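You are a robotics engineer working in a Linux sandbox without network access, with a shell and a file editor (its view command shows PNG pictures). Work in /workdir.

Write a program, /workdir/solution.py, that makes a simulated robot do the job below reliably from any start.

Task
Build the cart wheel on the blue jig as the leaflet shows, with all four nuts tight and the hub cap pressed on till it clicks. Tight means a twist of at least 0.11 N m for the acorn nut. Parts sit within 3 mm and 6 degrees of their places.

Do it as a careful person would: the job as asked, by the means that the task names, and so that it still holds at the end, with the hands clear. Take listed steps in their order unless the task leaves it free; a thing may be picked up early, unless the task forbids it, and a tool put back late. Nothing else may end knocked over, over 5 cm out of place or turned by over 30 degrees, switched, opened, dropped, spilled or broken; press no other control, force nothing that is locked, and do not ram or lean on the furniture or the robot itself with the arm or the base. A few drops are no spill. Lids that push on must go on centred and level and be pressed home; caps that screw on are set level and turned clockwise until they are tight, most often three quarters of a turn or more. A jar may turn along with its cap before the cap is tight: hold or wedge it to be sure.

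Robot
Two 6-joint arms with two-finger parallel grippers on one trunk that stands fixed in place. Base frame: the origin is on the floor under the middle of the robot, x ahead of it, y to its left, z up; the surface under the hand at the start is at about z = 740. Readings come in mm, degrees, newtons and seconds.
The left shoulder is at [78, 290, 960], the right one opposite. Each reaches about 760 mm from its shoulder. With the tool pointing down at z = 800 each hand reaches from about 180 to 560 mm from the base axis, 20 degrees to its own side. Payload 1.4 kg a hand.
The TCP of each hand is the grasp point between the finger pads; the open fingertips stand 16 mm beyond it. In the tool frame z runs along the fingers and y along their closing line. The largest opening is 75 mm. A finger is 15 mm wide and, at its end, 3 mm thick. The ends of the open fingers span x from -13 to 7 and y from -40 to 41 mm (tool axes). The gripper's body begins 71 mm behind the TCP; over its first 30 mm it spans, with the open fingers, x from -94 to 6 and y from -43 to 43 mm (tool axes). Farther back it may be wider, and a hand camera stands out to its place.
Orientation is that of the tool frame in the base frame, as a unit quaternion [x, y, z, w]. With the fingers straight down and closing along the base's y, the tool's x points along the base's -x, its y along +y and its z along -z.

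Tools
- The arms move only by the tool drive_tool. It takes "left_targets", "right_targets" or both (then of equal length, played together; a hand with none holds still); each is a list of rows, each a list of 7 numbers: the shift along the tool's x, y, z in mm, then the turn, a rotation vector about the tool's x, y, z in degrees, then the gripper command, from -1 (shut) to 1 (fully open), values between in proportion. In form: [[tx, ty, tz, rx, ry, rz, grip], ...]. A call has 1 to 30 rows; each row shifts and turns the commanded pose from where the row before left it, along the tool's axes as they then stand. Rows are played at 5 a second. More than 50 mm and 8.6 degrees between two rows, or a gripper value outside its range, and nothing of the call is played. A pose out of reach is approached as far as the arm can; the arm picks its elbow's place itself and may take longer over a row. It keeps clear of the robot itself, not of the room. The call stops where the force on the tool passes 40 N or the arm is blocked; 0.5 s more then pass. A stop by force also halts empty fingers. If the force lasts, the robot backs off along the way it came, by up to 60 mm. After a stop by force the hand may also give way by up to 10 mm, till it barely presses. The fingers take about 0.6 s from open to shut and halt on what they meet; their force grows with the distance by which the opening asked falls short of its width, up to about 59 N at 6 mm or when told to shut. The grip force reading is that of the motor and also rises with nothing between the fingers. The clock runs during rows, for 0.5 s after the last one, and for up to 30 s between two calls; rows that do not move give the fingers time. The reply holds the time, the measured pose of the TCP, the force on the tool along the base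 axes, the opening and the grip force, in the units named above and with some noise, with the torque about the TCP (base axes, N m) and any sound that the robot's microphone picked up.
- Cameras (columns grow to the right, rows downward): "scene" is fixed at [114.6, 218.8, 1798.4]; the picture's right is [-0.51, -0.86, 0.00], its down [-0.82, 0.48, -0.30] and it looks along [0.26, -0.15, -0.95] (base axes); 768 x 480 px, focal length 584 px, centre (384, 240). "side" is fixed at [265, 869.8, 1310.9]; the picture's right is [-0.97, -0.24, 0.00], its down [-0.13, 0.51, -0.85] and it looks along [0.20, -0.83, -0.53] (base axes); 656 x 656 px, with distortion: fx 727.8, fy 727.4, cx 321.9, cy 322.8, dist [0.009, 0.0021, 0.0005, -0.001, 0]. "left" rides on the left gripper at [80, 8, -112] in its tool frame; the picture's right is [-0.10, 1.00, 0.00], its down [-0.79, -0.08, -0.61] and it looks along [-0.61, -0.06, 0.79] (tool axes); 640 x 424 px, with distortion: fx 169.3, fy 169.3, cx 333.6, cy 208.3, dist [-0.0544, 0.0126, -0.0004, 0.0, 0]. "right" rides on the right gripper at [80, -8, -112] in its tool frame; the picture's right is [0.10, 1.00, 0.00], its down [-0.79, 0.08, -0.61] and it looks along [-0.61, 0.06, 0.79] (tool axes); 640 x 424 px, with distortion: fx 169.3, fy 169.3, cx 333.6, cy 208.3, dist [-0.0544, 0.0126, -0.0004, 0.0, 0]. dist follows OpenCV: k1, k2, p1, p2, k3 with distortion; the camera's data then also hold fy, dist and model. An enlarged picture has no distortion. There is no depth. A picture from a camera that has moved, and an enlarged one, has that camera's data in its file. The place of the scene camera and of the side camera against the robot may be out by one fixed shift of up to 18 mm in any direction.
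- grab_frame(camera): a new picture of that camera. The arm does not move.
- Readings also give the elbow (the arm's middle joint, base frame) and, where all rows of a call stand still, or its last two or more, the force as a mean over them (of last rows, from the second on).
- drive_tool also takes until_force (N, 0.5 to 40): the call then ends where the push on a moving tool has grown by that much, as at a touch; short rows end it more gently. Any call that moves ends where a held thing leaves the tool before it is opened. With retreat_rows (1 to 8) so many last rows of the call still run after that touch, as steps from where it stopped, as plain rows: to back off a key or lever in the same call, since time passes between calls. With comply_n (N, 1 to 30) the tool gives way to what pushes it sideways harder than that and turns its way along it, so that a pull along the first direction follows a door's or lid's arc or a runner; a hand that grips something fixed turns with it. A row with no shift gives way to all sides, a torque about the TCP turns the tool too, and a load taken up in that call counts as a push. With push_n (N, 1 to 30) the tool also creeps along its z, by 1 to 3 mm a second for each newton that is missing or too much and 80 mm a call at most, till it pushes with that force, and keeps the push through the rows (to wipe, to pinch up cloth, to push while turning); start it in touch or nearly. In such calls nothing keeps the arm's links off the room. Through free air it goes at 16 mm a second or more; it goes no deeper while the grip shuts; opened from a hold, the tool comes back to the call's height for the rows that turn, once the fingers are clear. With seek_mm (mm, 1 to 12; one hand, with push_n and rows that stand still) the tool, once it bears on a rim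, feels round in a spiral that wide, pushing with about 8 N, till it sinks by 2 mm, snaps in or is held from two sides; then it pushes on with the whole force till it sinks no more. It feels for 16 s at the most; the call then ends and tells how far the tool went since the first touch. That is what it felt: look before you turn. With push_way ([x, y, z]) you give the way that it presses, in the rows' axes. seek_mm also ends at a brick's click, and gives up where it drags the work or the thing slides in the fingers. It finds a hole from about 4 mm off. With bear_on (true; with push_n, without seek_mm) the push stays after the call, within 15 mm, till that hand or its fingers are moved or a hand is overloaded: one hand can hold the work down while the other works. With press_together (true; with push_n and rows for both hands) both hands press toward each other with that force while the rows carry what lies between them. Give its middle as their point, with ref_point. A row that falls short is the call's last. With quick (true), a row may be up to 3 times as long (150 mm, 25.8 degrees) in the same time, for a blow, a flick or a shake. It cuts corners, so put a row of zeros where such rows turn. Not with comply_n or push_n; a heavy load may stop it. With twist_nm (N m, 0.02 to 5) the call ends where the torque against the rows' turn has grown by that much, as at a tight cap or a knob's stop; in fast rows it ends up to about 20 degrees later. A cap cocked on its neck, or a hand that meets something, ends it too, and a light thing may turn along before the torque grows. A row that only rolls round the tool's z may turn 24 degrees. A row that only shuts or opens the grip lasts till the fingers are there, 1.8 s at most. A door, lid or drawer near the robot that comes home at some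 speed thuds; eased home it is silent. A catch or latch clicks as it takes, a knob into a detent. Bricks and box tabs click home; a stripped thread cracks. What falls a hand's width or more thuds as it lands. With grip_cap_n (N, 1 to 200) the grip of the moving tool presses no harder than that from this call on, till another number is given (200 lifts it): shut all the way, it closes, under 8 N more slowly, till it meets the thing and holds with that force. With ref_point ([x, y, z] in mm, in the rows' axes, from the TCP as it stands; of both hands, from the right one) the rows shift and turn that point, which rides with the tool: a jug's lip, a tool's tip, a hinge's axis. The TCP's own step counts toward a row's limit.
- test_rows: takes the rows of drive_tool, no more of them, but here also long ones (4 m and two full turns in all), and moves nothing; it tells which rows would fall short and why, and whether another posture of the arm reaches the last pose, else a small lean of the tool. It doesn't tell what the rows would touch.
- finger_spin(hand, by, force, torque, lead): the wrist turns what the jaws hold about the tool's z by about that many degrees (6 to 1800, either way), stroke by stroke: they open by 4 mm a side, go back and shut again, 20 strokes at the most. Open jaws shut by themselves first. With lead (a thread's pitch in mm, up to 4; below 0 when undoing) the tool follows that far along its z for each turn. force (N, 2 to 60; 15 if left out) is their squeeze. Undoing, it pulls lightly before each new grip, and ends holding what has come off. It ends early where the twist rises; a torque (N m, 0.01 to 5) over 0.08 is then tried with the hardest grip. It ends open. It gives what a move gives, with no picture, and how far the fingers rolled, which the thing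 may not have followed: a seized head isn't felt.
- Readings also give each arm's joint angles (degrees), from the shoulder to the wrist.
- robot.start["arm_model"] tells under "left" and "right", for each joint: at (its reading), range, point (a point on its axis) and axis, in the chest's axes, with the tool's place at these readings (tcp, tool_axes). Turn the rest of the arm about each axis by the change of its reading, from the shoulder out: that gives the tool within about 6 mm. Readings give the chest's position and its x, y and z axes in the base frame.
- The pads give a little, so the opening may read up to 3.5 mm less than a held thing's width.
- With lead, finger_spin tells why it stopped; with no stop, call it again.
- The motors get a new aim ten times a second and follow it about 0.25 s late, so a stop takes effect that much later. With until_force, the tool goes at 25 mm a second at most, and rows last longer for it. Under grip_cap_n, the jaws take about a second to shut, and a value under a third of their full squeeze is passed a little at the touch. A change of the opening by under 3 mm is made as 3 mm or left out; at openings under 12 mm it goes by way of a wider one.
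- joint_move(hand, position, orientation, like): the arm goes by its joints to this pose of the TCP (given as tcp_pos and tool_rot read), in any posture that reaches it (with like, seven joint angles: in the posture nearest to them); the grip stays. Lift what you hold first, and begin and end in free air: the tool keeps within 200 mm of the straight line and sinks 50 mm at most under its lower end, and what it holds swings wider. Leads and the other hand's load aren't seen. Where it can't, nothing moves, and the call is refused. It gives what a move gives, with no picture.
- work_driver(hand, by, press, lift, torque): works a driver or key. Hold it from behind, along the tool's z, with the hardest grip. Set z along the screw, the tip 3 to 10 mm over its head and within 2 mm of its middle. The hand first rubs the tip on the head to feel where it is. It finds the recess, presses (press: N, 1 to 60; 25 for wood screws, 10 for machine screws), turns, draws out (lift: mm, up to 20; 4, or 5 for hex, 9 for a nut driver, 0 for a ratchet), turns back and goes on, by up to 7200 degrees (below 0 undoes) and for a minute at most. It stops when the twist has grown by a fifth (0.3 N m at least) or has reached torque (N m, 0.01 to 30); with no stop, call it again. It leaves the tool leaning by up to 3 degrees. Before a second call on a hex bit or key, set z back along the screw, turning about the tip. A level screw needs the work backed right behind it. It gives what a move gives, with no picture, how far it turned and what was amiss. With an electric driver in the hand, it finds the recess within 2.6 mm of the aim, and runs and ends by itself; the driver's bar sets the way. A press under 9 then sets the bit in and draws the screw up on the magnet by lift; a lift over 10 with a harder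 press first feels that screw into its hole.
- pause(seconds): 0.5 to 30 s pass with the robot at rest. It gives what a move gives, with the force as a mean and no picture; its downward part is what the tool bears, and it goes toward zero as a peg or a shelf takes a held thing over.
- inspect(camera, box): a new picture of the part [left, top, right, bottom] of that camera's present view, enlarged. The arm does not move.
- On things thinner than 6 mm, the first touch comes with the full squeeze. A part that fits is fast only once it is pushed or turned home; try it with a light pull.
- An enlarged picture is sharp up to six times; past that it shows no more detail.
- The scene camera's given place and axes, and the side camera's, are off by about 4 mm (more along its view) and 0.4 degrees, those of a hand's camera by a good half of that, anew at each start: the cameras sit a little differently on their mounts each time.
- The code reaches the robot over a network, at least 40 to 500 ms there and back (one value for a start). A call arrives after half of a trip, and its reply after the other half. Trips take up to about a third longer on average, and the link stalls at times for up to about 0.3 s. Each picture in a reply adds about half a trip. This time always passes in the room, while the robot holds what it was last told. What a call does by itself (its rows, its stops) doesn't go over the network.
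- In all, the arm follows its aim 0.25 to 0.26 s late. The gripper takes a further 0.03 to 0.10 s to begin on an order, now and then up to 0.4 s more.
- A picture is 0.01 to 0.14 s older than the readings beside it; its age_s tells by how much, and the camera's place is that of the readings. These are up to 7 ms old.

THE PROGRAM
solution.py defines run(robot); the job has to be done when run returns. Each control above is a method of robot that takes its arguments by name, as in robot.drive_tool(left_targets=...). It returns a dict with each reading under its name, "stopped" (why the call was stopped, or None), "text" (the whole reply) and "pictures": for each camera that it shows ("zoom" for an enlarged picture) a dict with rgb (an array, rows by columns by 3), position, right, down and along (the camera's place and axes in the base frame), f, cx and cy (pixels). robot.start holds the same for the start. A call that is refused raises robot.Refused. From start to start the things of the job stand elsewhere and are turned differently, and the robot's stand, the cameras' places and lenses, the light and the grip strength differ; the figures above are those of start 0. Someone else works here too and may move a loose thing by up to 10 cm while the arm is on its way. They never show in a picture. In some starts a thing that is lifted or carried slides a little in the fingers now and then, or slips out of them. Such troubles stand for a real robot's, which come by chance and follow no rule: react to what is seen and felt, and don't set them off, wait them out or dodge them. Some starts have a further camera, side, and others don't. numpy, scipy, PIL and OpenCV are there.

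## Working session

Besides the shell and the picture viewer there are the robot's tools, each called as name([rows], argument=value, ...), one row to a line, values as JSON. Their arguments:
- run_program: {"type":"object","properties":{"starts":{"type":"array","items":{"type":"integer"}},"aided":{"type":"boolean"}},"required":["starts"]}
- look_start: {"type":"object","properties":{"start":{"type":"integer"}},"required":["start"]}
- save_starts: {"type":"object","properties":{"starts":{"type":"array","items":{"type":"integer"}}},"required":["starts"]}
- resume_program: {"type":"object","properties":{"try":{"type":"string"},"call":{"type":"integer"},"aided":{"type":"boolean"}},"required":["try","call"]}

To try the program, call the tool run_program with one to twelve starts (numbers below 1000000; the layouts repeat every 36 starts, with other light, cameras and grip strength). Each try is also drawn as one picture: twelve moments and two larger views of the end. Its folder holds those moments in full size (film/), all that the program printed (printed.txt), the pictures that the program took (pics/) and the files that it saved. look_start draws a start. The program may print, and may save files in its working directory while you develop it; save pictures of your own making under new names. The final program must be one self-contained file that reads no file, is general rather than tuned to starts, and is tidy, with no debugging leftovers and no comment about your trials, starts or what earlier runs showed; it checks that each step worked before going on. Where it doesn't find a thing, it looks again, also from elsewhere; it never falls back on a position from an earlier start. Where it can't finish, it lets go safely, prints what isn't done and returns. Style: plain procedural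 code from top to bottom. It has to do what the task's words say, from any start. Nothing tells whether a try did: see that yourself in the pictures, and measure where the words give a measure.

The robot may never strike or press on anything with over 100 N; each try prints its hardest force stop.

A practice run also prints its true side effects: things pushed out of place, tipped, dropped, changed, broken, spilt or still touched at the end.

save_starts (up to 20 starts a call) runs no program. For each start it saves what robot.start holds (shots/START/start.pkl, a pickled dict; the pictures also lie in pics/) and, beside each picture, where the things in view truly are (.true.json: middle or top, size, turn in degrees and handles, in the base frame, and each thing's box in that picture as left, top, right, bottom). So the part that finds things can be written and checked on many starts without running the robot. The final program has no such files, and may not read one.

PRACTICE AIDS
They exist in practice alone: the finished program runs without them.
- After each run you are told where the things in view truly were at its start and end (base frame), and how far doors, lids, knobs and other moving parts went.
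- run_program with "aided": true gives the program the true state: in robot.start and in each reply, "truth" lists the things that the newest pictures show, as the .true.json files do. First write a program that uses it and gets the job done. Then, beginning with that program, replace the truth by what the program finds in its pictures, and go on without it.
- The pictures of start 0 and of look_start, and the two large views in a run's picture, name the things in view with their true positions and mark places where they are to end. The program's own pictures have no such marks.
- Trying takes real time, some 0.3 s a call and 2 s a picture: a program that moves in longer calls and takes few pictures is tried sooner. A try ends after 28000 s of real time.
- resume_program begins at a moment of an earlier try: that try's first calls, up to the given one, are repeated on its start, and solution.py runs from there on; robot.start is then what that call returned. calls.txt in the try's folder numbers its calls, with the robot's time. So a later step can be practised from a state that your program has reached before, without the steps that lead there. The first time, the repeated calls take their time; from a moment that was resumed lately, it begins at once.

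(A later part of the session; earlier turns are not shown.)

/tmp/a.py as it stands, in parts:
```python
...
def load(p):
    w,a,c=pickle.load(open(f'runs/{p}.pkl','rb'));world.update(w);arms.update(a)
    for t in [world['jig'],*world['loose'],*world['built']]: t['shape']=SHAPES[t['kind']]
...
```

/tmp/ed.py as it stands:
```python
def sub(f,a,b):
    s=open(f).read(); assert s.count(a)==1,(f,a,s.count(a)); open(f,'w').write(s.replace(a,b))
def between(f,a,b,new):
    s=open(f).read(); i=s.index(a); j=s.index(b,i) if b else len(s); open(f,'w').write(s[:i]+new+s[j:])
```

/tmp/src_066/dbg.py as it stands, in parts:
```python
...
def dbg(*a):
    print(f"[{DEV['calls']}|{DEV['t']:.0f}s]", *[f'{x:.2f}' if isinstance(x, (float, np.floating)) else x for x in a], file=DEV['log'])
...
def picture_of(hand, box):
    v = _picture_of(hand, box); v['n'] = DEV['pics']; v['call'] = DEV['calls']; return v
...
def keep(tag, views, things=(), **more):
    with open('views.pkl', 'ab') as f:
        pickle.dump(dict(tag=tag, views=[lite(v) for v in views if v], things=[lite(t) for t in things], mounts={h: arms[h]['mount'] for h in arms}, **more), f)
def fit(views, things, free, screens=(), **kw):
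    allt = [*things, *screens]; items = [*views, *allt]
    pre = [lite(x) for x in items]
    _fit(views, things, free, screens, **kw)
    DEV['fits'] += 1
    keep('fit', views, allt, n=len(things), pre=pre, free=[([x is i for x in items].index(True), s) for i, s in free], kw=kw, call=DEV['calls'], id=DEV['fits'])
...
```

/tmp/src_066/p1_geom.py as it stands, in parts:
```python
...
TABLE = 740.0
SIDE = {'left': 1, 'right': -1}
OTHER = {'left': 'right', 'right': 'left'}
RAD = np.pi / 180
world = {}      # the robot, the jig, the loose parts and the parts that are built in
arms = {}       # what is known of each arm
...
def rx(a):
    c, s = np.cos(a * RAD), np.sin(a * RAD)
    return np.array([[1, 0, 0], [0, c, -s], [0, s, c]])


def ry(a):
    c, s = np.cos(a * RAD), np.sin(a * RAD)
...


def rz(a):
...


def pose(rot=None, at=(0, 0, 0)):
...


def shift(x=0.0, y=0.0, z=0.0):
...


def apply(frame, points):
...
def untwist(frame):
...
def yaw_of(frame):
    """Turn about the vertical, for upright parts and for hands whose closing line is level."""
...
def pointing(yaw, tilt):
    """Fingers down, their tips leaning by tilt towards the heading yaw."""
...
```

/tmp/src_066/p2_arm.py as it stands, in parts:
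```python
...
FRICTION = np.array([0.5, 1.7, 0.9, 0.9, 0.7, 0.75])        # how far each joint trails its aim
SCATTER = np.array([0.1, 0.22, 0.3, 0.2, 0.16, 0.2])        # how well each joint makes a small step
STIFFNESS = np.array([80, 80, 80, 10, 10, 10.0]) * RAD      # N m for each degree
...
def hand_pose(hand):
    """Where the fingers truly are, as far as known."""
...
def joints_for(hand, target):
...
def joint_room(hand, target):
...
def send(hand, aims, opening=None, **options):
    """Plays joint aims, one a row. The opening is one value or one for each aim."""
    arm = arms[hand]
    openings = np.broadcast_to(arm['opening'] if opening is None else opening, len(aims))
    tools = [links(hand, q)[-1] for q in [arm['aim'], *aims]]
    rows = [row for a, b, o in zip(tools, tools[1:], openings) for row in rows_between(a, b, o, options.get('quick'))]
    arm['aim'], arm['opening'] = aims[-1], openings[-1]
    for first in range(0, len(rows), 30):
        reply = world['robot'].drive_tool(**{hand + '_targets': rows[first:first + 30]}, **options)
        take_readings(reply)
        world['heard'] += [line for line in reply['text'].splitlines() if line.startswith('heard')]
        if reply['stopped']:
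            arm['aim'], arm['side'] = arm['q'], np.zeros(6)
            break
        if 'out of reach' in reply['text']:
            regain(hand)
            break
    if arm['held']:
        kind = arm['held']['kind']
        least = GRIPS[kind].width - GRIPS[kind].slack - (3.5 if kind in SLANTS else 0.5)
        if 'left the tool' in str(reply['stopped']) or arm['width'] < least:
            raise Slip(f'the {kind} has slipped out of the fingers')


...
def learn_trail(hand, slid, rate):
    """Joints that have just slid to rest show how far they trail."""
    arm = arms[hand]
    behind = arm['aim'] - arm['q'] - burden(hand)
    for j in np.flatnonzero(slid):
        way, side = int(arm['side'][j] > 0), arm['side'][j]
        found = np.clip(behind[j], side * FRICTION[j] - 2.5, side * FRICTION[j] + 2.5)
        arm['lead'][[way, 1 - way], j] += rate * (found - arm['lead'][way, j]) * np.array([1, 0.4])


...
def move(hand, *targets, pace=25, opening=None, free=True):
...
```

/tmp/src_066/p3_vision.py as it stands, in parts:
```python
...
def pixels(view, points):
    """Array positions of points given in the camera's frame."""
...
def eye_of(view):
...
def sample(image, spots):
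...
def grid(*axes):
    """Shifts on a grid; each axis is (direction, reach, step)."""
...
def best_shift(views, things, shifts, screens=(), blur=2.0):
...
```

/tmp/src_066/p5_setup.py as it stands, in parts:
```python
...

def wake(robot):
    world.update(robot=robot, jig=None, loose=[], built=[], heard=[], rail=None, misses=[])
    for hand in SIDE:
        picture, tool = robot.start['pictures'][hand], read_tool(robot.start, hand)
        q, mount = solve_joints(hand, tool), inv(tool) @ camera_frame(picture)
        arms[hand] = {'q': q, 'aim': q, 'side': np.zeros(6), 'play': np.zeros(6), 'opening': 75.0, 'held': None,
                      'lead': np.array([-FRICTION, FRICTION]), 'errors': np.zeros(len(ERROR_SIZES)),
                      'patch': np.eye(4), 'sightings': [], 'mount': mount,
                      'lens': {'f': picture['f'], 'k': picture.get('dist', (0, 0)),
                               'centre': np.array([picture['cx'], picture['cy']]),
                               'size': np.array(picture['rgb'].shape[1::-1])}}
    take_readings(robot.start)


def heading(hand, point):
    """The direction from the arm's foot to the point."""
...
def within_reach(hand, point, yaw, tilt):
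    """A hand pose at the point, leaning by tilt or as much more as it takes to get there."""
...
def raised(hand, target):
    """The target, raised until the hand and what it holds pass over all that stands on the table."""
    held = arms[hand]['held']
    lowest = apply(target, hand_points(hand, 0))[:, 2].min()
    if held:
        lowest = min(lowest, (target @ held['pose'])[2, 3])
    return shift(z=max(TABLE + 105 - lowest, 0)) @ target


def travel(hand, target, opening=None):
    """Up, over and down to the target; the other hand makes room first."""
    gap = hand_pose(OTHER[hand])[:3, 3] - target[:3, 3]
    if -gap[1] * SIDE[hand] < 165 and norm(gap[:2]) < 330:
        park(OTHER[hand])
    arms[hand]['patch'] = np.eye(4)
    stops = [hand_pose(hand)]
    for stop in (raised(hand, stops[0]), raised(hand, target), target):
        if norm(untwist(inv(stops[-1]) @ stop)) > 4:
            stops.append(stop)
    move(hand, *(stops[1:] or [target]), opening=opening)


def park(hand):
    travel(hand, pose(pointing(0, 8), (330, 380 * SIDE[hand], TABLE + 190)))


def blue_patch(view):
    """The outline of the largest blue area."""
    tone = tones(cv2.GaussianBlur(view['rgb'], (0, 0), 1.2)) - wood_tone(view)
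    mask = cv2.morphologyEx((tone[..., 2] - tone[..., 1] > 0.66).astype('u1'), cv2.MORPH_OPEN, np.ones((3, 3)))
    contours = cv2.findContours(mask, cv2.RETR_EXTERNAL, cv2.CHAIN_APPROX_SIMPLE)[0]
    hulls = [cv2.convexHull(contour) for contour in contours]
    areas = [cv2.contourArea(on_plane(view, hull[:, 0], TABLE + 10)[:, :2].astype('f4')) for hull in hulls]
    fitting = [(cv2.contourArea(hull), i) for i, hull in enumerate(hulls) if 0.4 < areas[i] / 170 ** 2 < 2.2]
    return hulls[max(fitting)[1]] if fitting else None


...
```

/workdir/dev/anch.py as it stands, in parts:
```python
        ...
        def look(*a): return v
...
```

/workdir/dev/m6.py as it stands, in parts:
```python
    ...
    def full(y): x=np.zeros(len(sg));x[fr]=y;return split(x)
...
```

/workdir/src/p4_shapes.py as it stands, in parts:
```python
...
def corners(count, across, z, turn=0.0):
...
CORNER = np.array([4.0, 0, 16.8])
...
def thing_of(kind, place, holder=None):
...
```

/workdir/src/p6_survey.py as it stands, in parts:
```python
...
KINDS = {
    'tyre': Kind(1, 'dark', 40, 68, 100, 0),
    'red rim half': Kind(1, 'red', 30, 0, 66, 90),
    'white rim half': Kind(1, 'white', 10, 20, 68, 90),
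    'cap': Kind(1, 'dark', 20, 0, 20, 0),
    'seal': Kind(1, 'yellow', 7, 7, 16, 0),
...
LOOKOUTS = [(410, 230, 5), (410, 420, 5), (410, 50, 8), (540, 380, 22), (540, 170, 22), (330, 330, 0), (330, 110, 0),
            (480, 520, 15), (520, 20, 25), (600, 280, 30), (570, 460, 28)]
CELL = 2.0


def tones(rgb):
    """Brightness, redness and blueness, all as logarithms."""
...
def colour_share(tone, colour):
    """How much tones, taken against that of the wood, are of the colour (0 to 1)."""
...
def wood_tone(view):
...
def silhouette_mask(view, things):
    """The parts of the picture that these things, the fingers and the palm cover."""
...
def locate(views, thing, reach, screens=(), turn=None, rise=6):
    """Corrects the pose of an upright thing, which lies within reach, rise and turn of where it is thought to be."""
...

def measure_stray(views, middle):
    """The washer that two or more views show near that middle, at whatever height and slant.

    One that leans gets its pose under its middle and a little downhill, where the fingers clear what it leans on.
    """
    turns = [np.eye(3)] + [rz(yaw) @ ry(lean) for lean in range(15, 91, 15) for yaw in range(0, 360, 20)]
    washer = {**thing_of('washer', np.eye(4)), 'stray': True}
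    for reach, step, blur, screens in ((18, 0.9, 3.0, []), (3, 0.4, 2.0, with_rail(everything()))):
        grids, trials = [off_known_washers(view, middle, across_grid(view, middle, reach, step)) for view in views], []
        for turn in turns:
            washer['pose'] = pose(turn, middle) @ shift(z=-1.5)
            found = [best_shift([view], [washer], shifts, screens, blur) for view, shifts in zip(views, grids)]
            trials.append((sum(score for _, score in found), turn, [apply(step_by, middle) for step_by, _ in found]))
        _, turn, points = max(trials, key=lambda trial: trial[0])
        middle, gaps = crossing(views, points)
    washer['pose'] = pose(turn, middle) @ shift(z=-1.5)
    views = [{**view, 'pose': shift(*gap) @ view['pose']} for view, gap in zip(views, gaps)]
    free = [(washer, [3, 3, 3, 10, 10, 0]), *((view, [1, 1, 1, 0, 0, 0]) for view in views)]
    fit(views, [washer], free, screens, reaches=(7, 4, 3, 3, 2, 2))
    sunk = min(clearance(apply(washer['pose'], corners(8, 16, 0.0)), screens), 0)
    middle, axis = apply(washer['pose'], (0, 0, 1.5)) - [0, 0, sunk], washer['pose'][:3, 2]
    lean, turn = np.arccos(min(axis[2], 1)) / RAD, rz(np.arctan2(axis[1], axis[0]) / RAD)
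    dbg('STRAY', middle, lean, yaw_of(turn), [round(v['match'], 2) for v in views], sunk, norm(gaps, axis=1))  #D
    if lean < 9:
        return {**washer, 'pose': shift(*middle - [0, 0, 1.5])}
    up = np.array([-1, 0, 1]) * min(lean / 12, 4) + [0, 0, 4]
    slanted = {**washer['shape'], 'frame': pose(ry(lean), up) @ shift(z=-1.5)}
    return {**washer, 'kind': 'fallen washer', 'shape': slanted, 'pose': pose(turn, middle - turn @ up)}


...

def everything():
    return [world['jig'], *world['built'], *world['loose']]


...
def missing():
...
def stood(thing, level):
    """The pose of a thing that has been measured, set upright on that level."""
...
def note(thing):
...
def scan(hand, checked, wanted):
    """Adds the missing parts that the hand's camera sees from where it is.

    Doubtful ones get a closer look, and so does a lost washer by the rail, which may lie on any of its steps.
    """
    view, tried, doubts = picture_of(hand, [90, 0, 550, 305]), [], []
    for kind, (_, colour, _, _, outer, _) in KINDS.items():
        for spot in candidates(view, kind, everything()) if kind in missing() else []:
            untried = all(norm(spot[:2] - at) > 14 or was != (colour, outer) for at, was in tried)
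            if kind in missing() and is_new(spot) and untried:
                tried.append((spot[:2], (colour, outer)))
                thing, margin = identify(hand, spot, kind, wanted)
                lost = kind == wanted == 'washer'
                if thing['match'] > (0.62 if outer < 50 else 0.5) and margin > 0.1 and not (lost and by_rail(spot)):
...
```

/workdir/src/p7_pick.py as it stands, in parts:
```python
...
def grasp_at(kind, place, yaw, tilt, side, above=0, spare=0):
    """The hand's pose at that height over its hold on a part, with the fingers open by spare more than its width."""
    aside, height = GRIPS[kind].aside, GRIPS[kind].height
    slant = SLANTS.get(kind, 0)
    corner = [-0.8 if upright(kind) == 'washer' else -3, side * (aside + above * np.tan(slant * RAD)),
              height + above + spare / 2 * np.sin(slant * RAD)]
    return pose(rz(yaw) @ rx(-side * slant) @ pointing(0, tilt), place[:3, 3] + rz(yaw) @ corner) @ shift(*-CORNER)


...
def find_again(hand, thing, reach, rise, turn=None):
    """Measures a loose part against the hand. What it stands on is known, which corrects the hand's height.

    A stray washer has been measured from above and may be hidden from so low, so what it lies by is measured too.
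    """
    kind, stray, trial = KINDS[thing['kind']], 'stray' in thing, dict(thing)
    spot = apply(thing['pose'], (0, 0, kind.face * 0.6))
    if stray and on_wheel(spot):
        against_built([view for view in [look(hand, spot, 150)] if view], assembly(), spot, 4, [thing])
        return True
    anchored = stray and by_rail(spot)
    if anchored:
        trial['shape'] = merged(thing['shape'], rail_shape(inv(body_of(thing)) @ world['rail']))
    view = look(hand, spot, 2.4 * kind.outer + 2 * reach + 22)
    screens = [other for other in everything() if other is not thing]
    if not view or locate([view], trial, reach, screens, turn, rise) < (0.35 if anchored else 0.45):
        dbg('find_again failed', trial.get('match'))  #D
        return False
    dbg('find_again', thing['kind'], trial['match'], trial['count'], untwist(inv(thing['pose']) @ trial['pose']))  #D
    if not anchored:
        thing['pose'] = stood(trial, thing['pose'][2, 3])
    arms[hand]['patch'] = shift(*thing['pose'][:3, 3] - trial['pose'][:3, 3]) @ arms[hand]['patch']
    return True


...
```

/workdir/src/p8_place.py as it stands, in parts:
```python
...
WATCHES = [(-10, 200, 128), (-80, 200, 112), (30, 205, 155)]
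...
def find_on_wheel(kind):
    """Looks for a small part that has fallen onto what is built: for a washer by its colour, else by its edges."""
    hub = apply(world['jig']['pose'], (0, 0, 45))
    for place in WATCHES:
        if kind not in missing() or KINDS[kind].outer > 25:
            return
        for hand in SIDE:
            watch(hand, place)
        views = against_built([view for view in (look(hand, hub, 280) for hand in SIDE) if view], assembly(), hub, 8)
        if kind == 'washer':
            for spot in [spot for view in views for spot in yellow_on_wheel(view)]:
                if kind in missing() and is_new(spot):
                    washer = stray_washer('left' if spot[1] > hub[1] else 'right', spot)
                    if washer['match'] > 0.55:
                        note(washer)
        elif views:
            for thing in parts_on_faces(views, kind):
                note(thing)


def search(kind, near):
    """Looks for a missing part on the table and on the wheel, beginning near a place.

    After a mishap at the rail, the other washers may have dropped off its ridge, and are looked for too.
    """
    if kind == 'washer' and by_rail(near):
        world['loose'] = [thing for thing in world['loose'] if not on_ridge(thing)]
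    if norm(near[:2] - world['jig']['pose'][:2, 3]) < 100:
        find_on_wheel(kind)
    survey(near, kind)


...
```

```bash
cd /workdir; cat src/p4_shapes.py; cat st; cat dev/off.py; nproc; for r in runs/067*; do grep CHECKPOINT $r/log.txt | awk '{printf "%s:%s ", $3, $5} END{print ""}' | cut -d' ' -f1,2,8,9,10,11,12,22; done
```

```text
# ---------------------------------------------------------------- the shapes

def shape(rings=(), sides=(), tubes=(), balls=(), lines=(), hulls=(), profiles=(), margin=0.5):
    """Edges and bodies. Rings are (r, z), sides (r, low, high), tubes (inner, outer, low, high), balls (z, r);
    a profile is a chain of (r, z) along a turned surface, of which only the outline shows."""
    def centred(items):
        return [(0, 0, *item) for item in items]
    return {'rings': centred(rings), 'sides': centred(sides), 'tubes': centred(tubes), 'balls': centred(balls),
            'lines': list(lines), 'hulls': [ConvexHull(corners).equations for corners in hulls],
            'profiles': centred(profiles), 'margin': margin, 'frame': np.eye(4)}


def merged(*shapes):
    lists = [key for key, value in shapes[0].items() if isinstance(value, list)]
    return {**shapes[0], **{key: [item for one in shapes for item in one[key]] for key in lists}}


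def moved(one, x, y):
    out = {key: [(item[0] + x, item[1] + y, *item[2:]) for item in one[key]]
           for key in ('rings', 'sides', 'tubes', 'balls', 'profiles')}
    out['lines'] = [(a + [x, y, 0], b + [x, y, 0]) for a, b in one['lines']]
    out['hulls'] = [np.c_[p[:, :3], p[:, 3] - p[:, :2] @ [x, y]] for p in one['hulls']]
    return {**one, **out}


def laid(one, foot, height, slope=0):
    """The shape lying on its side, with the middle of its foot at that x and height."""
    return {**one, 'frame': pose(ry(-90 - slope), (foot, 0, height))}


def corners(count, across, z, turn=0.0):
    a = (turn + (np.arange(count) + 0.5) * 360 / count) * RAD
    r = across / 2 / np.cos(np.pi / count)
    return np.c_[r * np.cos(a), r * np.sin(a), np.full(count, z)]


def loop(points):
    return [(points[i - 1], points[i]) for i in range(len(points))]


def hexagon(across, low, high):
    """A six-sided prism with its flats towards x."""
    foot, top = corners(6, across, low), corners(6, across, high)
    return shape(lines=loop(foot) + loop(top) + list(zip(foot, top)), hulls=[np.vstack([foot, top])])


def bore(r, low, high):
    return [(r + 1, high), (r, high), (r, low), (r + 1, low)]


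def at_studs(one):
    return merged(*(moved(one, x, y) for x, y in STUDS))


def rail_shape(frame):
    """The board that the washers come on, with its narrow ridge, in that frame. Only its long edges count."""
    blocks = [[apply(frame, list(itertools.product((-half, half), [y], heights))) for y in (-77, 77)]
              for half, heights in ((21.8, (0, 7.8)), (5, (7.8, RIDGE)))]
    return merged(*(shape(lines=zip(*ends), hulls=[np.vstack(ends)]) for ends in blocks))


STUDS = [(x, y) for x in (28.28, -28.28) for y in (-28.28, 28.28)]
POST_TOP, PIN_TOP, RIDGE = 40.5, 72.3, 17.0
PLATE = corners(4, 170, 10.0)
DISH = [(55, 0.4), (61.7, 0.4), (62.65, 1.4), (62.65, 13.25), (69.7, 13.25), (69.9, 14.6), (69.3, 15.4), (60.8, 15.4),
        (59.3, 12.8), (59.3, 3)]
DISH_WALL = [(59.6, 62.4, 1.2, 13), (60.4, 62.4, 12, 14.5), (60.9, 69.6, 13.4, 15.2)]
WASHER = [(4.8, 3), (4.4, 2.6), (4.4, 0.4), (4.8, 0), (9.07, 0), (9.47, 0.4), (9.47, 2.6), (9.07, 3)]
SEAL = [(10, 0), (15.1, 0), (16.06, 1), (16.06, 6.8), (15.1, 7.8), (7.2, 7.8), (6.37, 6.9), (6.37, 0)]
CAP = [(10, 0), (19.9, 0), (20.3, 0.4), (20.3, 27.7), (19.5, 30.7), (5, 30.7)]
SHOULDER = [(101.3, 32.2), (98.9, 34.9), (92, 39.9), (65.1, 41.5), (62.9, 39.2)]

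SHAPES = {
    'jig': merged(
        shape(rings=[(4.1, PIN_TOP), (10, 12.8)], sides=[(5.9, 13, 70)], tubes=[(0, 5.9, 0, 71)],
              lines=loop(PLATE) + loop(corners(4, 170, 1.0)), hulls=[np.vstack([PLATE, corners(4, 170, 0.0)])]),
        at_studs(shape(rings=[(12.03, POST_TOP)], sides=[(12.03, 10, POST_TOP)], tubes=[(7.3, 12.03, 0, POST_TOP)],
                       lines=loop(corners(6, 13.55, POST_TOP, 30)))),
        *(moved(shape(lines=loop(corners(6, 10, 13.8))), x, y) for x in (72, -72) for y in (72, -72))),
    'rail': rail_shape(np.eye(4)),
    'bolt': merged(hexagon(13.05, 0.75, 5.3),
                   shape(rings=[(2.95, 22.2)], sides=[(3.95, 6, 20)], tubes=[(0, 3.85, 0, 20.5)])),
    'lower bearing': shape(rings=[(16.47, 0.3), (11.77, 12), (8.47, 12), (7.04, 12)], sides=[(13.85, 4, 11)],
                           tubes=[(6.2, 14, 0, 11.2), (6.2, 16.3, 0.6, 2)]),
    'upper bearing': shape(rings=[(14, 0.7), (16.55, 11.5), (11.8, 12), (8.55, 12), (6.7, 12)], sides=[(14, 1, 9)],
                           tubes=[(6.2, 14, 0.7, 11.2), (6.2, 16.5, 10.3, 11.5)]),
    'spacer': shape(rings=[(9.3, 1.2), (9.3, 28), (6.15, 28.1)], sides=[(9.3, 2, 27)], tubes=[(6.15, 9.3, 1.2, 28)]),
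    'red rim half': merged(
        shape(rings=[(70, 1.9), (62.4, 32.5), (14.05, 52.7)], sides=[(16.5, 36, 51)],
              tubes=[(60, 69.5, 0, 1.9), (14.05, 62.4, 0, 32.5), (14.05, 16.5, 0, 52)]),
        at_studs(shape(rings=[(4.75, 33.5)]))),
    'tyre': shape(profiles=[SHOULDER + [(r, 42 - z) for r, z in SHOULDER[::-1]] + SHOULDER[:2]],
                  tubes=[(63, 101, 10, 32), (63, 91, 2.8, 39.2), (65.3, 72, 1, 41)]),
    'white rim half': merged(
        shape(rings=[(17.5, 3)], profiles=[DISH, bore(17.5, 0, 3)], tubes=[(17.7, 62, -0.6, -0.4), *DISH_WALL]),
        at_studs(shape(rings=[(4.75, 3)], profiles=[bore(4.75, 0, 3)]))),
    'washer': shape(profiles=[WASHER + WASHER[:2]], sides=[(9.47, 0, 3)], tubes=[(4.6, 9.3, 0.3, 2.7)]),
    'nut': merged(hexagon(14.15, 0, 16), shape(balls=[(16.2, 6.5)], tubes=[(0, 5.5, 0, 20)])),
    'seal': shape(profiles=[SEAL], rings=[(16.06, 6.9)], sides=[(16.06, 1, 6.8)], tubes=[(6.5, 15.9, 0.8, 7)]),
    'cap': shape(profiles=[CAP], sides=[(20.3, 1, 26.7)], tubes=[(0, 20, 0.4, 27.7), (0, 19.3, 1, 30.6)]),
}
FALLEN = {'fallen ' + kind: kind for kind in ('spacer', 'nut', 'bolt', 'washer')}
SHAPES.update({
    'fallen spacer': laid(shape(rings=list(itertools.product((9.3, 6.15), (0, 28))), sides=[(9.3, 0, 28)],
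                                tubes=[(6.15, 9.3, 0, 28)]), 14, 9.3),
    'fallen nut': laid(merged(SHAPES['nut'], shape(rings=[(3.8, 0)])), 11.3, 7.1),
    'fallen bolt': laid(SHAPES['bolt'], 15.5, 7.2, 9),
})
# thin parts made thick, to keep the fingertips off them
BULKY_SHAPES = {'washer': shape(tubes=[(0, 9.5, -9, 6)]), 'white rim half': shape(tubes=[(59.3, 90, -9, 15.2)])}
BUILT_SHAPES = {
    'white rim half': merged(shape(rings=[(17.5, 3)], profiles=[DISH], tubes=[(17.7, 62, 0, 2.8), *DISH_WALL]),
                             at_studs(shape(rings=[(4.75, 3)]))),
}

# One finger in the hand's frame, y counted from its pad: the tip, the part behind it, and its edges in the picture.
CORNER = np.array([4.0, 0, 16.8])
KNUCKLE = [[4.4, 0, -10.2], [4.4, 7.6, -10.2], [-30.5, 0, -10.2], [-29, 7.6, -10.2]]
FINGER = [np.array([[4, 0, 16.9], [4.6, 2.5, 16.9], [-7.6, 0, 16.4], [-7.6, 2.5, 16.4], *KNUCKLE]),
          np.array([*KNUCKLE, [5, 0, -58], [5, 27, -52], [-70, 0, -58], [-66, 27, -52]])]
FINGER_EDGE = np.array([[4.67, 12.16, -22], [4.34, 7.56, -10.24], [4.6, 2.45, 16.93], [3.44, 0, 16.93],
                        [-7.57, -0.04, 16.44], [-28.56, 0.35, -8]])
FINGER_RIBS = np.vstack([np.linspace(part[a], part[b], 9) for part in FINGER
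                         for a, b in ((0, 2), (1, 3), (0, 4), (1, 5), (2, 6), (3, 7))])
PALM = np.array(list(itertools.product((-94, 8), (-50, 50), (-71, -190))), float)


def thing_of(kind, place, holder=None):
    return {'kind': kind, 'shape': SHAPES[kind], 'pose': place, 'holder': holder}


def both_fingers(points, width):
    return [(points + [0, width / 2, 0]) * [1, s, 1] for s in (1, -1)]


def finger_shape(width):
    return shape(lines=[edge for points in both_fingers(FINGER_EDGE, width) for edge in loop(points)[1:]])


def fingers_of(view):
    if 'fingers' not in view:
        hulls = [points for part in FINGER for points in both_fingers(part, view['width'])]
        view['fingers'] = {'kind': 'fingers', 'holder': view['hand'], 'pose': np.eye(4),
                           'shape': shape(hulls=[*hulls, PALM], margin=0.7)}
    return view['fingers']


def hand_points(hand, width):
    """Points all over the fingers, the palm and the camera."""
    camera = arms[hand]['mount']
    bodies = [*(points for part in FINGER for points in both_fingers(part, width)), PALM,
              apply(camera, list(itertools.product((-16, 16), (-16, 16), (-26, 6))))]
    return np.vstack([(body[:, None] + body)[np.triu_indices(8)] / 2 for body in bodies])


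def clearance(points, things):
    """The least distance of the points from the things and the table."""
    least = points[:, 2].min() - TABLE
    for thing in things:
        if norm(points - thing['pose'][:3, 3], axis=1).min() > 150:
            continue
        local = apply(inv(body_of(thing)), points)
        for x, y, inner, outer, low, high in thing['shape']['tubes']:
            r = np.hypot(local[:, 0] - x, local[:, 1] - y)
            gaps = [r - outer, (inner or -99) - r, low - local[:, 2], local[:, 2] - high]
            least = min(least, np.max(gaps, axis=0).min())
        for planes in thing['shape']['hulls']:
            least = min(least, (local @ planes[:, :3].T + planes[:, 3]).max(1).min())
    return least

#!/bin/bash
# [DROPS="washer nut"] [SEED=n] st UPTO [run/state] : builds the stepwise program; prints the call to resume from
cd /workdir; (echo "UPTO=$1; FROM='$2'; DROPS=[k for k in '$DROPS'.split(',') if k]; SEED=${SEED:-0}; ONLY=${ONLY:-1}"; cat dev/steps.py) > /tmp/e.py; ./build.sh /tmp/e.py
[ -n "$2" ] && python -c "import pickle;print('call',pickle.load(open('runs/$2.pkl','rb'))[2])"; true
# offline helpers
import sys,glob,pickle,copy,time,os
os.chdir('/workdir');sys.path.insert(0,'/workdir')
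for _f in sorted(glob.glob('src/p[0-9]*.py')): exec(compile(open(_f).read(),_f,'exec'))
for _f in glob.glob('v/[ab].png'): os.remove(_f)
np.set_printoptions(precision=2,suppress=True,linewidth=200)
from sheet import sheet
def dbg(*a): print(*[f'{x:.2f}' if isinstance(x,(float,np.floating)) else x for x in a])
def keep(*a,**k): pass
import functools
@functools.lru_cache(None)
def records(run,tag=None):
    run=run if run.startswith('runs') else 'runs/'+run;out=[]
    with open(run+'/views.pkl','rb') as f:
        while True:
            try: r=pickle.load(f)
            except (EOFError,pickle.UnpicklingError): break
            r['run']=run
            if tag in (None,r['tag']): out.append(r)
    return out
def revive(r,pre=False):
    for h in SIDE: arms.setdefault(h,{})['mount']=r['mounts'][h]
    global hand_pose
    if "patch" not in arms["left"]: hand_pose=lambda h:np.eye(4)
    nv=len(r['views']);V,T=(r['pre'][:nv],r['pre'][nv:]) if pre else (r['views'],r['things'])
    fs=sorted(glob.glob(r['run']+'/pics/*_zoom.png'),key=lambda f:int(f.split('/')[-1].split('_')[0]))
    if len(fs)>max(v['n'] for x in records(r['run']) for v in x['views']) and not os.path.exists(r['run']+'/state_cal.pkl'): fs=fs[1:]
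    V=[dict({'mount':r['mounts'][v['hand']],**copy.deepcopy(v)},rgb=cv2.imread(fs[v['n']-1])[...,::-1].copy(),slopes={}) for v in V]
    T=[dict(copy.deepcopy(t),shape=(BUILT_SHAPES if t['kind'] in BUILT_SHAPES and 'seat' in t and abs(t['pose'][2,3]-t['seat'][2,3])<.3 else SHAPES)[t['kind']] if t['kind'] in SHAPES else finger_shape(V[0]['width'])) for t in T]
    return V,T
def draw(v,things=(),views=None,screens=(),k=1,crop=None,gamma=1,text=''):
    im=(255*(v['rgb'][...,::-1]/255.)**gamma).astype('u1');im=cv2.resize(im,None,fx=k,fy=k,interpolation=cv2.INTER_CUBIC);views=views or [v];box=None
    for t in things:
        sc=[*things,*screens]+([fingers_of(u) for u in views] if t['kind']!='fingers' else [])
        p,s,n=visible_edges(v,t,views,sc)
        if not len(p): continue
        d,w=nearest_edges(v,s,n,2)
        for u,g in zip(s,(abs(d)<1.3)&(w>.5)): cv2.circle(im,tuple(int(x) for x in (u+.5)*k*8-4),8,(0,255,0) if g else (255,0,255),-1,cv2.LINE_AA,3)
        if t is crop: box=s
    if box is not None:
        lo,hi=box.min(0)*k,box.max(0)*k;m=(lo+hi)/2;r=int((hi-lo).max()*.7+10);im=cv2.getRectSubPix(im,(2*r,2*r),(float(m[0]),float(m[1])))
        im=cv2.resize(im,(400,400),interpolation=cv2.INTER_AREA if r>200 else cv2.INTER_CUBIC)
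    cv2.putText(im,f"{v['call']} {text}",(3,16),0,.55,(0,255,255),1);return im
import json
def rawview(run,n,hand,width=75):
    d=json.load(open(f'runs/{run}/pics/{n:03d}_zoom.json'));eye=camera_frame(d);s=SIDE[hand]
    mount=camera_frame(dict(position=[80,8*s,-112],right=[-.1*s,1,0],down=[-.79,-.08*s,-.61],along=[-.61,-.06*s,.79]))
    return dict(hand=hand,pose=eye@inv(mount),mount=mount,width=width,slopes={},rgb=cv2.imread(f'runs/{run}/pics/{n:03d}_zoom.png')[...,::-1].copy(),f=d['f'],centre=np.array([d['cx'],d['cy']])-.5,call=n)
2
cal:87 s:272 5:758 6:856 7:953 8:1112 9:1210 19:5268
cal:81 s:246 5:686 6:762 7:848 8:990 9:1073 19:5425
cal:85 s:270 5:738 6:822 7:918 8:1065 9:1196 19:5180
cal:91 s:241 5:724 6:829 7:934 8:1077 9:1171
cal:85 s:351 5:784 6:882 7:965 8:1086 9:1152 19:5305
cal:82 s:275 5:680 6:772 7:846 8:974 9:1046 19:5071
cal:87 s:273 5:709 6:801 7:909 8:1063 9:1143 19:5811
cal:86 s:254 5:697 6:798 7:879 8:1039 9:1118 19:5696
cal:81 s:215 5:623 6:703 7:780 8:926 9:1001 19:5338
cal:88 s:279 5:774 6:870 7:955 8:1109 9:1196 19:5533
cal:84 s:285 5:713 6:797 7:902 8:1071 9:1167 19:7705
cal:84 s:563 5:1070 6:1149 7:1228 8:1357 9:1421 19:5332
```

```bash
cd /workdir; cat dev/steps.py; cat build.sh; cat /tmp/ed.py; ls runs/067_start147/film | head -20; ls runs/067_start147/pics | tail -6
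```

```text
_take=take
def take(part):
    if not _take(part): return False
    if not DROPS or not world['built']: return True
    rng=DEV.setdefault('rng',np.random.default_rng(int(world['jig']['pose'][0,3]*1000)+SEED))
    when=DEV.setdefault('when',rng.choice([10,11,12,13],ONLY,replace=False))
    if upright(part['kind']) in DROPS and part['kind'] not in FALLEN and DEV.get('dropped')!=len(world['built']) and (part['kind']!='washer' or len(world['built']) in when):
        DEV['dropped']=len(world['built']); h=part['holder']; J=world['jig']['pose']; mode=rng.choice(['lift','way','wheel','stud'],p=[.45,.05,.35,.15])
        if mode=='lift' and part['kind']=='washer' and part['home'][2,3]<TABLE+8: mode='way'
        if mode=='lift':
            move(h,shift(*(world['rail'][:3,:3]@[rng.choice([-1,1,1])*rng.uniform(5,20),0,-5]))@hand_pose(h),pace=6)
        else:
            here=place_of(part)[:3,3]; to=unit((here-J[:3,3])*[1,1,0])
            spot={'way':J[:3,3]+to*rng.uniform(85,135),'wheel':J[:3,3]+rz(rng.uniform(0,360))@[rng.uniform(15,60),0,0],'stud':part['seat'][:3,3]+rng.normal(0,4,3)}[mode]
            spot[2]=TABLE+(88 if mode=='stud' else 105)
            travel(h,max((over(part,pose(rz(y),spot),0) for y in range(0,360,10)),key=lambda p:merit(h,p,30,assembly())))
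        dbg('DROP',mode,place_of(part)[:3,3])
        set_fingers(h,GRIPS[part['kind']].width+15); raise Slip('dropped on purpose')
    return True
def run(robot):
    if FROM: restore(Spy(robot),f'/workdir/runs/{FROM}.pkl')
    else:
        wake(Spy(robot)); get_ready(); checkpoint('cal')
        survey(); dbg('missing',missing(),[(t['kind'][:3],*t['pose'][:2,3].round()) for t in world['loose']]); find_rail(); checkpoint('s'); fetch_washers(); dbg('washers',[t['pose'][:3,3].round() for t in world['loose'] if t['kind']=='washer']); checkpoint('0')
    try:
        for i in range(len(world['built']),UPTO):
            DEV['limit']=DEV['t']+(1300 if LEAFLET[i][0]=="nut" else 1000) if DEV['t'] else 1e9
            dbg('STEP',i,LEAFLET[i]);build_in(*LEAFLET[i]);checkpoint(str(i+1))
    except (Trouble,Abort) as e:
        DEV['limit']=1e9
        dbg('TROUBLE',e); print('TROUBLE',i,repr(e)); checkpoint('trouble')
        for h in SIDE: world['robot'].grab_frame(camera=h)
    clear_away()
#!/bin/bash
# build.sh [experiment.py]
cd /workdir; cat src/p[0-9]*.py src/dbg.py "$@" > solution.py; python -m py_compile solution.py
def sub(f,a,b):
    s=open(f).read(); assert s.count(a)==1,(f,a,s.count(a)); open(f,'w').write(s.replace(a,b))
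def between(f,a,b,new):
    s=open(f).read(); i=s.index(a); j=s.index(b,i) if b else len(s); open(f,'w').write(s[:i]+new+s[j:])
00_0s.png
01_35s.png
02_61s.png
03_96s.png
04_145s.png
05_182s.png
06_257s.png
07_323s.png
08_446s.png
09_617s.png
10_686s.png
11_799s.png
553_zoom.json
553_zoom.png
561_left.json
561_left.png
562_right.json
562_right.png
```

View /workdir/runs/067_start147/film.png

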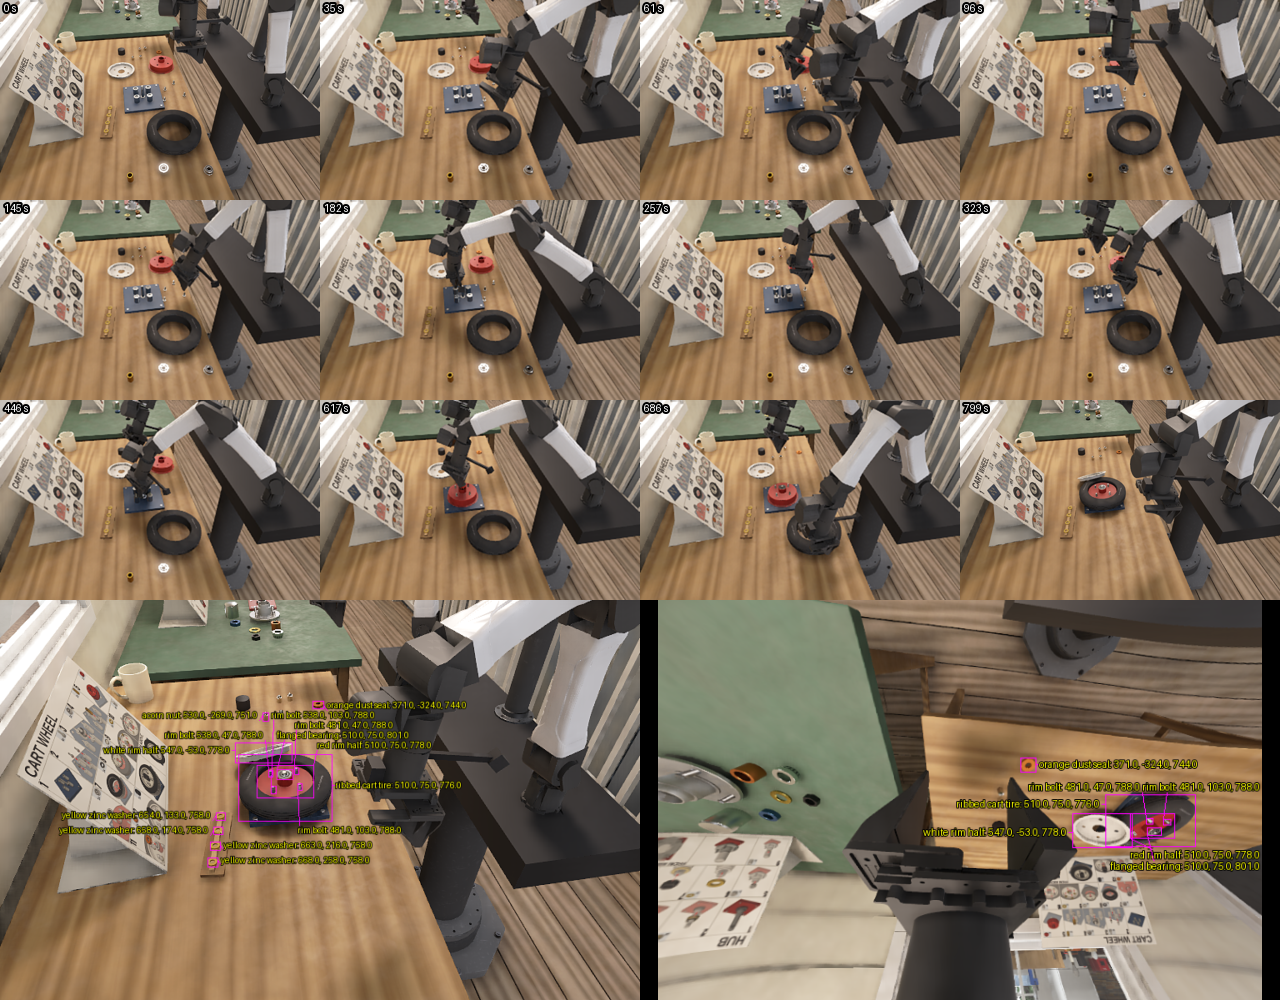

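```bash
cd /workdir; cp -r src /tmp/src_067; cat > /tmp/t.py <<'E'
import sys; sys.path.insert(0,'/workdir/dev')
exec(open('/workdir/dev/off.py').read())
w,a,_=pickle.load(open('runs/067_start147/state_9.pkl','rb')); world.update(w); arms.update(a)
for h in SIDE: arms[h]['patch']=np.eye(4)
print(world['jig']['pose'][:3,3])
def show(tag,h,spot,yaw,tilt):
    p=within_reach(h,spot,yaw,tilt); return f"{h[0]} elbow {joints_for(h,p)[2]:.0f} tilt {np.arccos(-p[2,2])/RAD:.0f} room {joint_room(h,p):.0f}"
for x,y,t in LOOKOUTS+[(430,0,15),(400,0,15),(330,0,15),(430,480,15),(490,50,25),(500,40,28)]: print((x,y,t),*[show('',h,(x,y*SIDE[h],TABLE+225),0,t) for h in SIDE],sep='  |  ')
J=world['jig']['pose'][:3,3]
for x,y,z,yaw,t in [(-130, 70, 200, 0, 18), (-90, 40, 140, -35, 28), (-50, 20, 130, 30, 35), (-170, -20, 130, 25, 15),(-190, 110, 120, -20, 10), (-130, 230, 160, -40, 15), (-70, 330, 170, -35, 20),(0, 220, 140, -15, 35), (-70, 60, 125, 5, 25)]+[(*p,0,25) for p in WATCHES]:
    print((x,y,z),*[show('',h,J+[x,y*SIDE[h],z],heading(h,J+[x,y*SIDE[h],z])+yaw*SIDE[h],t) for h in SIDE],sep='  |  ')
E
python /tmp/t.py
```

```text
[500.59  77.33 740.  ]
(410, 230, 5)  |  l elbow 77 tilt 5 room 12  |  r elbow 77 tilt 5 room 11
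(410, 420, 5)  |  l elbow 72 tilt 5 room 11  |  r elbow 73 tilt 5 room 10
(410, 50, 8)  |  l elbow 52 tilt 8 room 5  |  r elbow 57 tilt 11 room 8
(540, 380, 22)  |  l elbow 52 tilt 22 room 21  |  r elbow 53 tilt 22 room 20
(540, 170, 22)  |  l elbow 45 tilt 22 room 17  |  r elbow 45 tilt 22 room 16
(330, 330, 0)  |  l elbow 97 tilt 0 room 12  |  r elbow 97 tilt 0 room 11
(330, 110, 0)  |  l elbow 82 tilt 0 room 9  |  r elbow 82 tilt 0 room 8
(480, 520, 15)  |  l elbow 37 tilt 15 room 5  |  r elbow 39 tilt 15 room 5
(520, 20, 25)  |  l elbow 37 tilt 31 room 11  |  r elbow 36 tilt 31 room 10
(600, 280, 30)  |  l elbow 43 tilt 30 room 17  |  r elbow 43 tilt 30 room 17
(570, 460, 28)  |  l elbow 36 tilt 28 room 10  |  r elbow 37 tilt 28 room 11
(430, 0, 15)  |  l elbow 44 tilt 18 room 9  |  r elbow 43 tilt 18 room 8
(400, 0, 15)  |  l elbow 51 tilt 15 room 9  |  r elbow 51 tilt 15 room 8
(330, 0, 15)  |  l elbow 73 tilt 15 room 16  |  r elbow 73 tilt 15 room 15
(430, 480, 15)  |  l elbow 71 tilt 15 room 19  |  r elbow 72 tilt 15 room 18
(490, 50, 25)  |  l elbow 50 tilt 25 room 20  |  r elbow 49 tilt 25 room 18
(500, 40, 28)  |  l elbow 49 tilt 28 room 22  |  r elbow 48 tilt 28 room 21
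(-130, 70, 200)  |  l elbow 102 tilt 18 room 36  |  r elbow 73 tilt 18 room 27
(-90, 40, 140)  |  l elbow 107 tilt 28 room 54  |  r elbow 77 tilt 28 room 42
(-50, 20, 130)  |  l elbow 105 tilt 35 room 63  |  r elbow 74 tilt 35 room 48
(-170, -20, 130)  |  l elbow 105 tilt 15 room 45  |  r elbow 61 tilt 15 room 27
(-190, 110, 120)  |  l elbow 123 tilt 10 room 45  |  r elbow 98 tilt 10 room 39
(-130, 230, 160)  |  l elbow 113 tilt 15 room 38  |  r elbow 104 tilt 15 room 36
(-70, 330, 170)  |  l elbow 96 tilt 20 room 38  |  r elbow 100 tilt 20 room 38
(0, 220, 140)  |  l elbow 106 tilt 35 room 62  |  r elbow 98 tilt 35 room 63
(-70, 60, 125)  |  l elbow 107 tilt 25 room 59  |  r elbow 79 tilt 25 room 47
(-10, 200, 128)  |  l elbow 98 tilt 25 room 56  |  r elbow 87 tilt 25 room 50
(-80, 200, 112)  |  l elbow 120 tilt 25 room 48  |  r elbow 108 tilt 25 room 60
(30, 205, 155)  |  l elbow 82 tilt 25 room 46  |  r elbow 69 tilt 25 room 39
```

```bash
cd /workdir; cat > /tmp/e1.py <<'E'
exec(open('/tmp/ed.py').read())
f='src/p2_arm.py'
sub(f,"""SCATTER = np.array""","""SAG = np.array([2.5, 5.5, 2.5, 2.5, 2.5, 2.5])              # and how much farther it may do so under load
SCATTER = np.array""")
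sub(f,"side * FRICTION[j] - 2.5, side","side * FRICTION[j] - SAG[j], side")

f='src/p5_setup.py'
sub(f,"""        lowest = min(lowest, (target @ held['pose'])[2, 3])
""","""        place = target @ held['pose']
        lowest = min(lowest, place[2, 3] - KINDS[held['kind']].outer * norm(place[:2, 2]))
""")
between(f,"def travel(","def park(",'''def travel(hand, target, opening=None):
    """Up, over and down to the target, and once more if the arm falls short; the other hand makes room first."""
    gap = hand_pose(OTHER[hand])[:3, 3] - target[:3, 3]
    if -gap[1] * SIDE[hand] < 165 and norm(gap[:2]) < 330:
        park(OTHER[hand])
    arms[hand]['patch'] = np.eye(4)
    for _ in range(2):
        stops = [hand_pose(hand)]
        for stop in (raised(hand, stops[0]), raised(hand, target), target):
            if norm(untwist(inv(stops[-1]) @ stop)) > 4:
                stops.append(stop)
        move(hand, *(stops[1:] or [target]), opening=opening)
        if not arms[hand]['fell short']:
            return


''')
f='src/p2_arm.py'
sub(f,"""        if reply['stopped']:
            arm['aim'], arm['side'] = arm['q'], np.zeros(6)
            break
        if 'out of reach' in reply['text']:
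""","""        arm['fell short'] = 'out of reach' in reply['text']
        if reply['stopped']:
            arm['aim'], arm['side'] = arm['q'], np.zeros(6)
            break
        if arm['fell short']:
""")

f='src/p6_survey.py'
sub(f,"(480, 520, 15), (520, 20, 25), (600, 280, 30), (570, 460, 28)]","(470, 505, 18), (490, 50, 25), (585, 280, 30), (550, 445, 28)]")
sub(f,"""    turns = [np.eye(3)] + [rz(yaw) @ ry(lean) for lean in range(15, 91, 15) for yaw in range(0, 360, 20)]
    washer = {""","""    washer = {""")
sub(f,"""        for turn in turns:
            washer['pose']""","""        for turn in leanings(90, 15, 20):
            washer['pose']""")
sub(f,"def measure_stray(",'''def leanings(most, step, yaw_step):
    return [np.eye(3)] + [rz(yaw) @ ry(lean) for lean in range(step, most + 1, step) for yaw in range(0, 360, yaw_step)]


def measure_stray(''')
sub(f,"def everything():",'''def with_votes(view, colour):
    """The view with, under 'votes', how far each pixel speaks for or against a part of that colour."""
    tone = tones(cv2.GaussianBlur(view['rgb'], (0, 0), 1.0)) - wood_tone(view)
    votes = colour_share(tone, colour) * (tone[..., 2] - tone[..., 1] < BLUE) - 0.3
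    votes = (votes * (silhouette_mask(view, []) == 0)).astype('f4')
    return {**view, 'votes': cv2.GaussianBlur(votes, (0, 0), view['f'] / 120)}


def by_colour(views, part, turns, shifts):
    """Turns a wide part about its middle and shifts it, so that it best covers its colour in the views."""
    tubes, half = part['shape']['tubes'], KINDS[part['kind']].face / 2
    inside = np.vstack([corners(10, 1.8 * r, z, 11 * z) for *_, r, low, high in tubes for z in (low, high)])
    points = np.vstack([inside, corners(16, 2 * (KINDS[part['kind']].outer + half + 6), half)])
    weights, trials = np.r_[np.full(len(inside), 1 / len(inside)), np.full(16, -0.5 / 16)], []
    for turn in turns:
        place, scores = part['pose'] @ pose(turn, (0, 0, half)) @ shift(z=-half), 0
        for view in views:
            back = inv(eye_of(view))
            seen = apply(back @ place, points) + shifts[:, None] @ back[:3, :3].T
            scores += sample(view['votes'], pixels(view, seen)) @ weights / len(views)
        trials.append((scores.max(), shift(*shifts[scores.argmax()]) @ place))
    score, part['pose'] = max(trials, key=lambda trial: trial[0])
    dbg('colour', score, part['pose'][:3, 3], part['pose'][:3, 2])  #D
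    return score


def overlook(point):
    """Sets a hand's camera to look down on the point from high up, and tells which hand."""
    hand = 'left' if point[1] > 0 else 'right'
    spot = (np.clip(point[0] - 110, 330, 400), np.clip(point[1], -480, 480), TABLE + 225)
    travel(hand, within_reach(hand, spot, 0, np.clip((point[0] - 360) / 10, 0, 24)), 0)
    return hand


def measure_leaning(views, part):
    """Corrects the pose of a wide part that is known by its colour only; the first view is a close one."""
    fits = []
    for reach, step in ((15, 8), (6, 3)):
        by_colour(views, part, leanings(2 * step, step, 45), grid(*((way, reach, reach / 4) for way in np.eye(3))))
    for turn in leanings(10, 5, 60):
        trial = {**part, 'pose': part['pose'] @ pose(turn)}
        shifts = grid(*((way, 12, 1.5) for way in np.eye(3)))
        trial['pose'] = best_shift(views, [trial], shifts, everything())[0] @ trial['pose']
        fit(views, [trial], [(trial, [5, 5, 5, 5, 5, 0])], everything(), reaches=(10, 6, 4, 3, 2, 2))
        fits.append(trial)
    part['pose'] = max(fits, key=lambda trial: trial['match'])['pose']
    dbg('leaning', np.array([t['match'] for t in fits]), part['pose'][:3, 3], part['pose'][:3, 2])  #D
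    return locate(views[:1], part, 3, everything(), rise=3)


def find_leaning(kind, near):
    """Looks near a place for a wide part that has dropped, and may lie on other things at any slant."""
    part = thing_of(kind, shift(near[0], near[1], TABLE + 45))
    views = [with_votes(picture_of(overlook(near + [0, aside, 0]), WIDE), KINDS[kind].colour) for aside in (-120, 120)]
    shifts = grid(((1, 0, 0), 180, 15), ((0, 1, 0), 210, 15), ((0, 0, 1), 40, 20))
    keep('wide', views, everything(), near=near, kind=kind)  #D
    if by_colour(views, part, leanings(48, 16, 30), shifts) < 0.15:
        return
    middle, axis = part['pose'][:3, 3], part['pose'][:3, 2]
    close = look(overlook(middle + 200 * axis), middle, 2.6 * KINDS[kind].outer + 110)
    keep('lean', [close, *views], everything(), near=near, kind=kind)  #D
    if close and measure_leaning([with_votes(close, KINDS[kind].colour), *views], part) > 0.55:
        flat = apply(part['pose'], corners(8, 2 * KINDS[kind].outer, 0.0))[:, 2].max() < TABLE + 8
        note({**part, 'pose': stood(part, TABLE)} if flat else {**part, 'propped': True})
    dbg('LEANING', part.get('match'), part['pose'][:3, 3], part['pose'][:3, 2])  #D


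def everything():''')
sub(f,"view, tried, doubts = picture_of(hand, [90, 0, 550, 305]), [], []","view, tried, doubts = picture_of(hand, WIDE), [], []")
sub(f,"CELL = 2.0\n","WIDE = [90, 0, 550, 305]     # the part of a hand camera's picture that shows the table\nCELL = 2.0\n")
f='src/p5_setup.py'
sub(f,"tone[..., 1] > 0.66)","tone[..., 1] > BLUE)")
sub(f,"def wake(","BLUE = 0.66     # the jig's least blueness, less its redness\n\n\ndef wake(")

f='src/p7_pick.py'
sub(f,"picture_of(hand, [90, 0, 550, 305])","picture_of(hand, WIDE)")
sub(f,"""    return pose(rz(yaw) @ rx(-side * slant) @ pointing(0, tilt), place[:3, 3] + rz(yaw) @ corner) @ shift(*-CORNER)
""","""    turned = place @ pose(rz(yaw - yaw_of(place)))
    return turned @ pose(rx(-side * slant) @ pointing(0, tilt), corner) @ shift(*-CORNER)
""")
sub(f,"""        thing['pose'] = stood(trial, thing['pose'][2, 3])
""","""        thing['pose'] = trial['pose'] if 'propped' in thing else stood(trial, thing['pose'][2, 3])
""")
sub(f,"""Measures a loose part against the hand. What it stands on is known, which corrects the hand's height.""","""Measures a loose part against the hand. Unless it is propped up, its known level corrects the hand's height.""")
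f='src/p8_place.py'
sub(f,"""    if norm(near[:2] - world['jig']['pose'][:2, 3]) < 100:
        find_on_wheel(kind)""","""    if KINDS[kind].outer > 50:
        find_leaning(kind, near)
    elif norm(near[:2] - world['jig']['pose'][:2, 3]) < 100:
        find_on_wheel(kind)""")
sub(f,"if kind not in missing() or KINDS[kind].outer > 25:","if kind not in missing():")
E
python /tmp/e1.py; awk 'length>120 && !/  #D$/' src/p*.py
```

```text
(no output)
```

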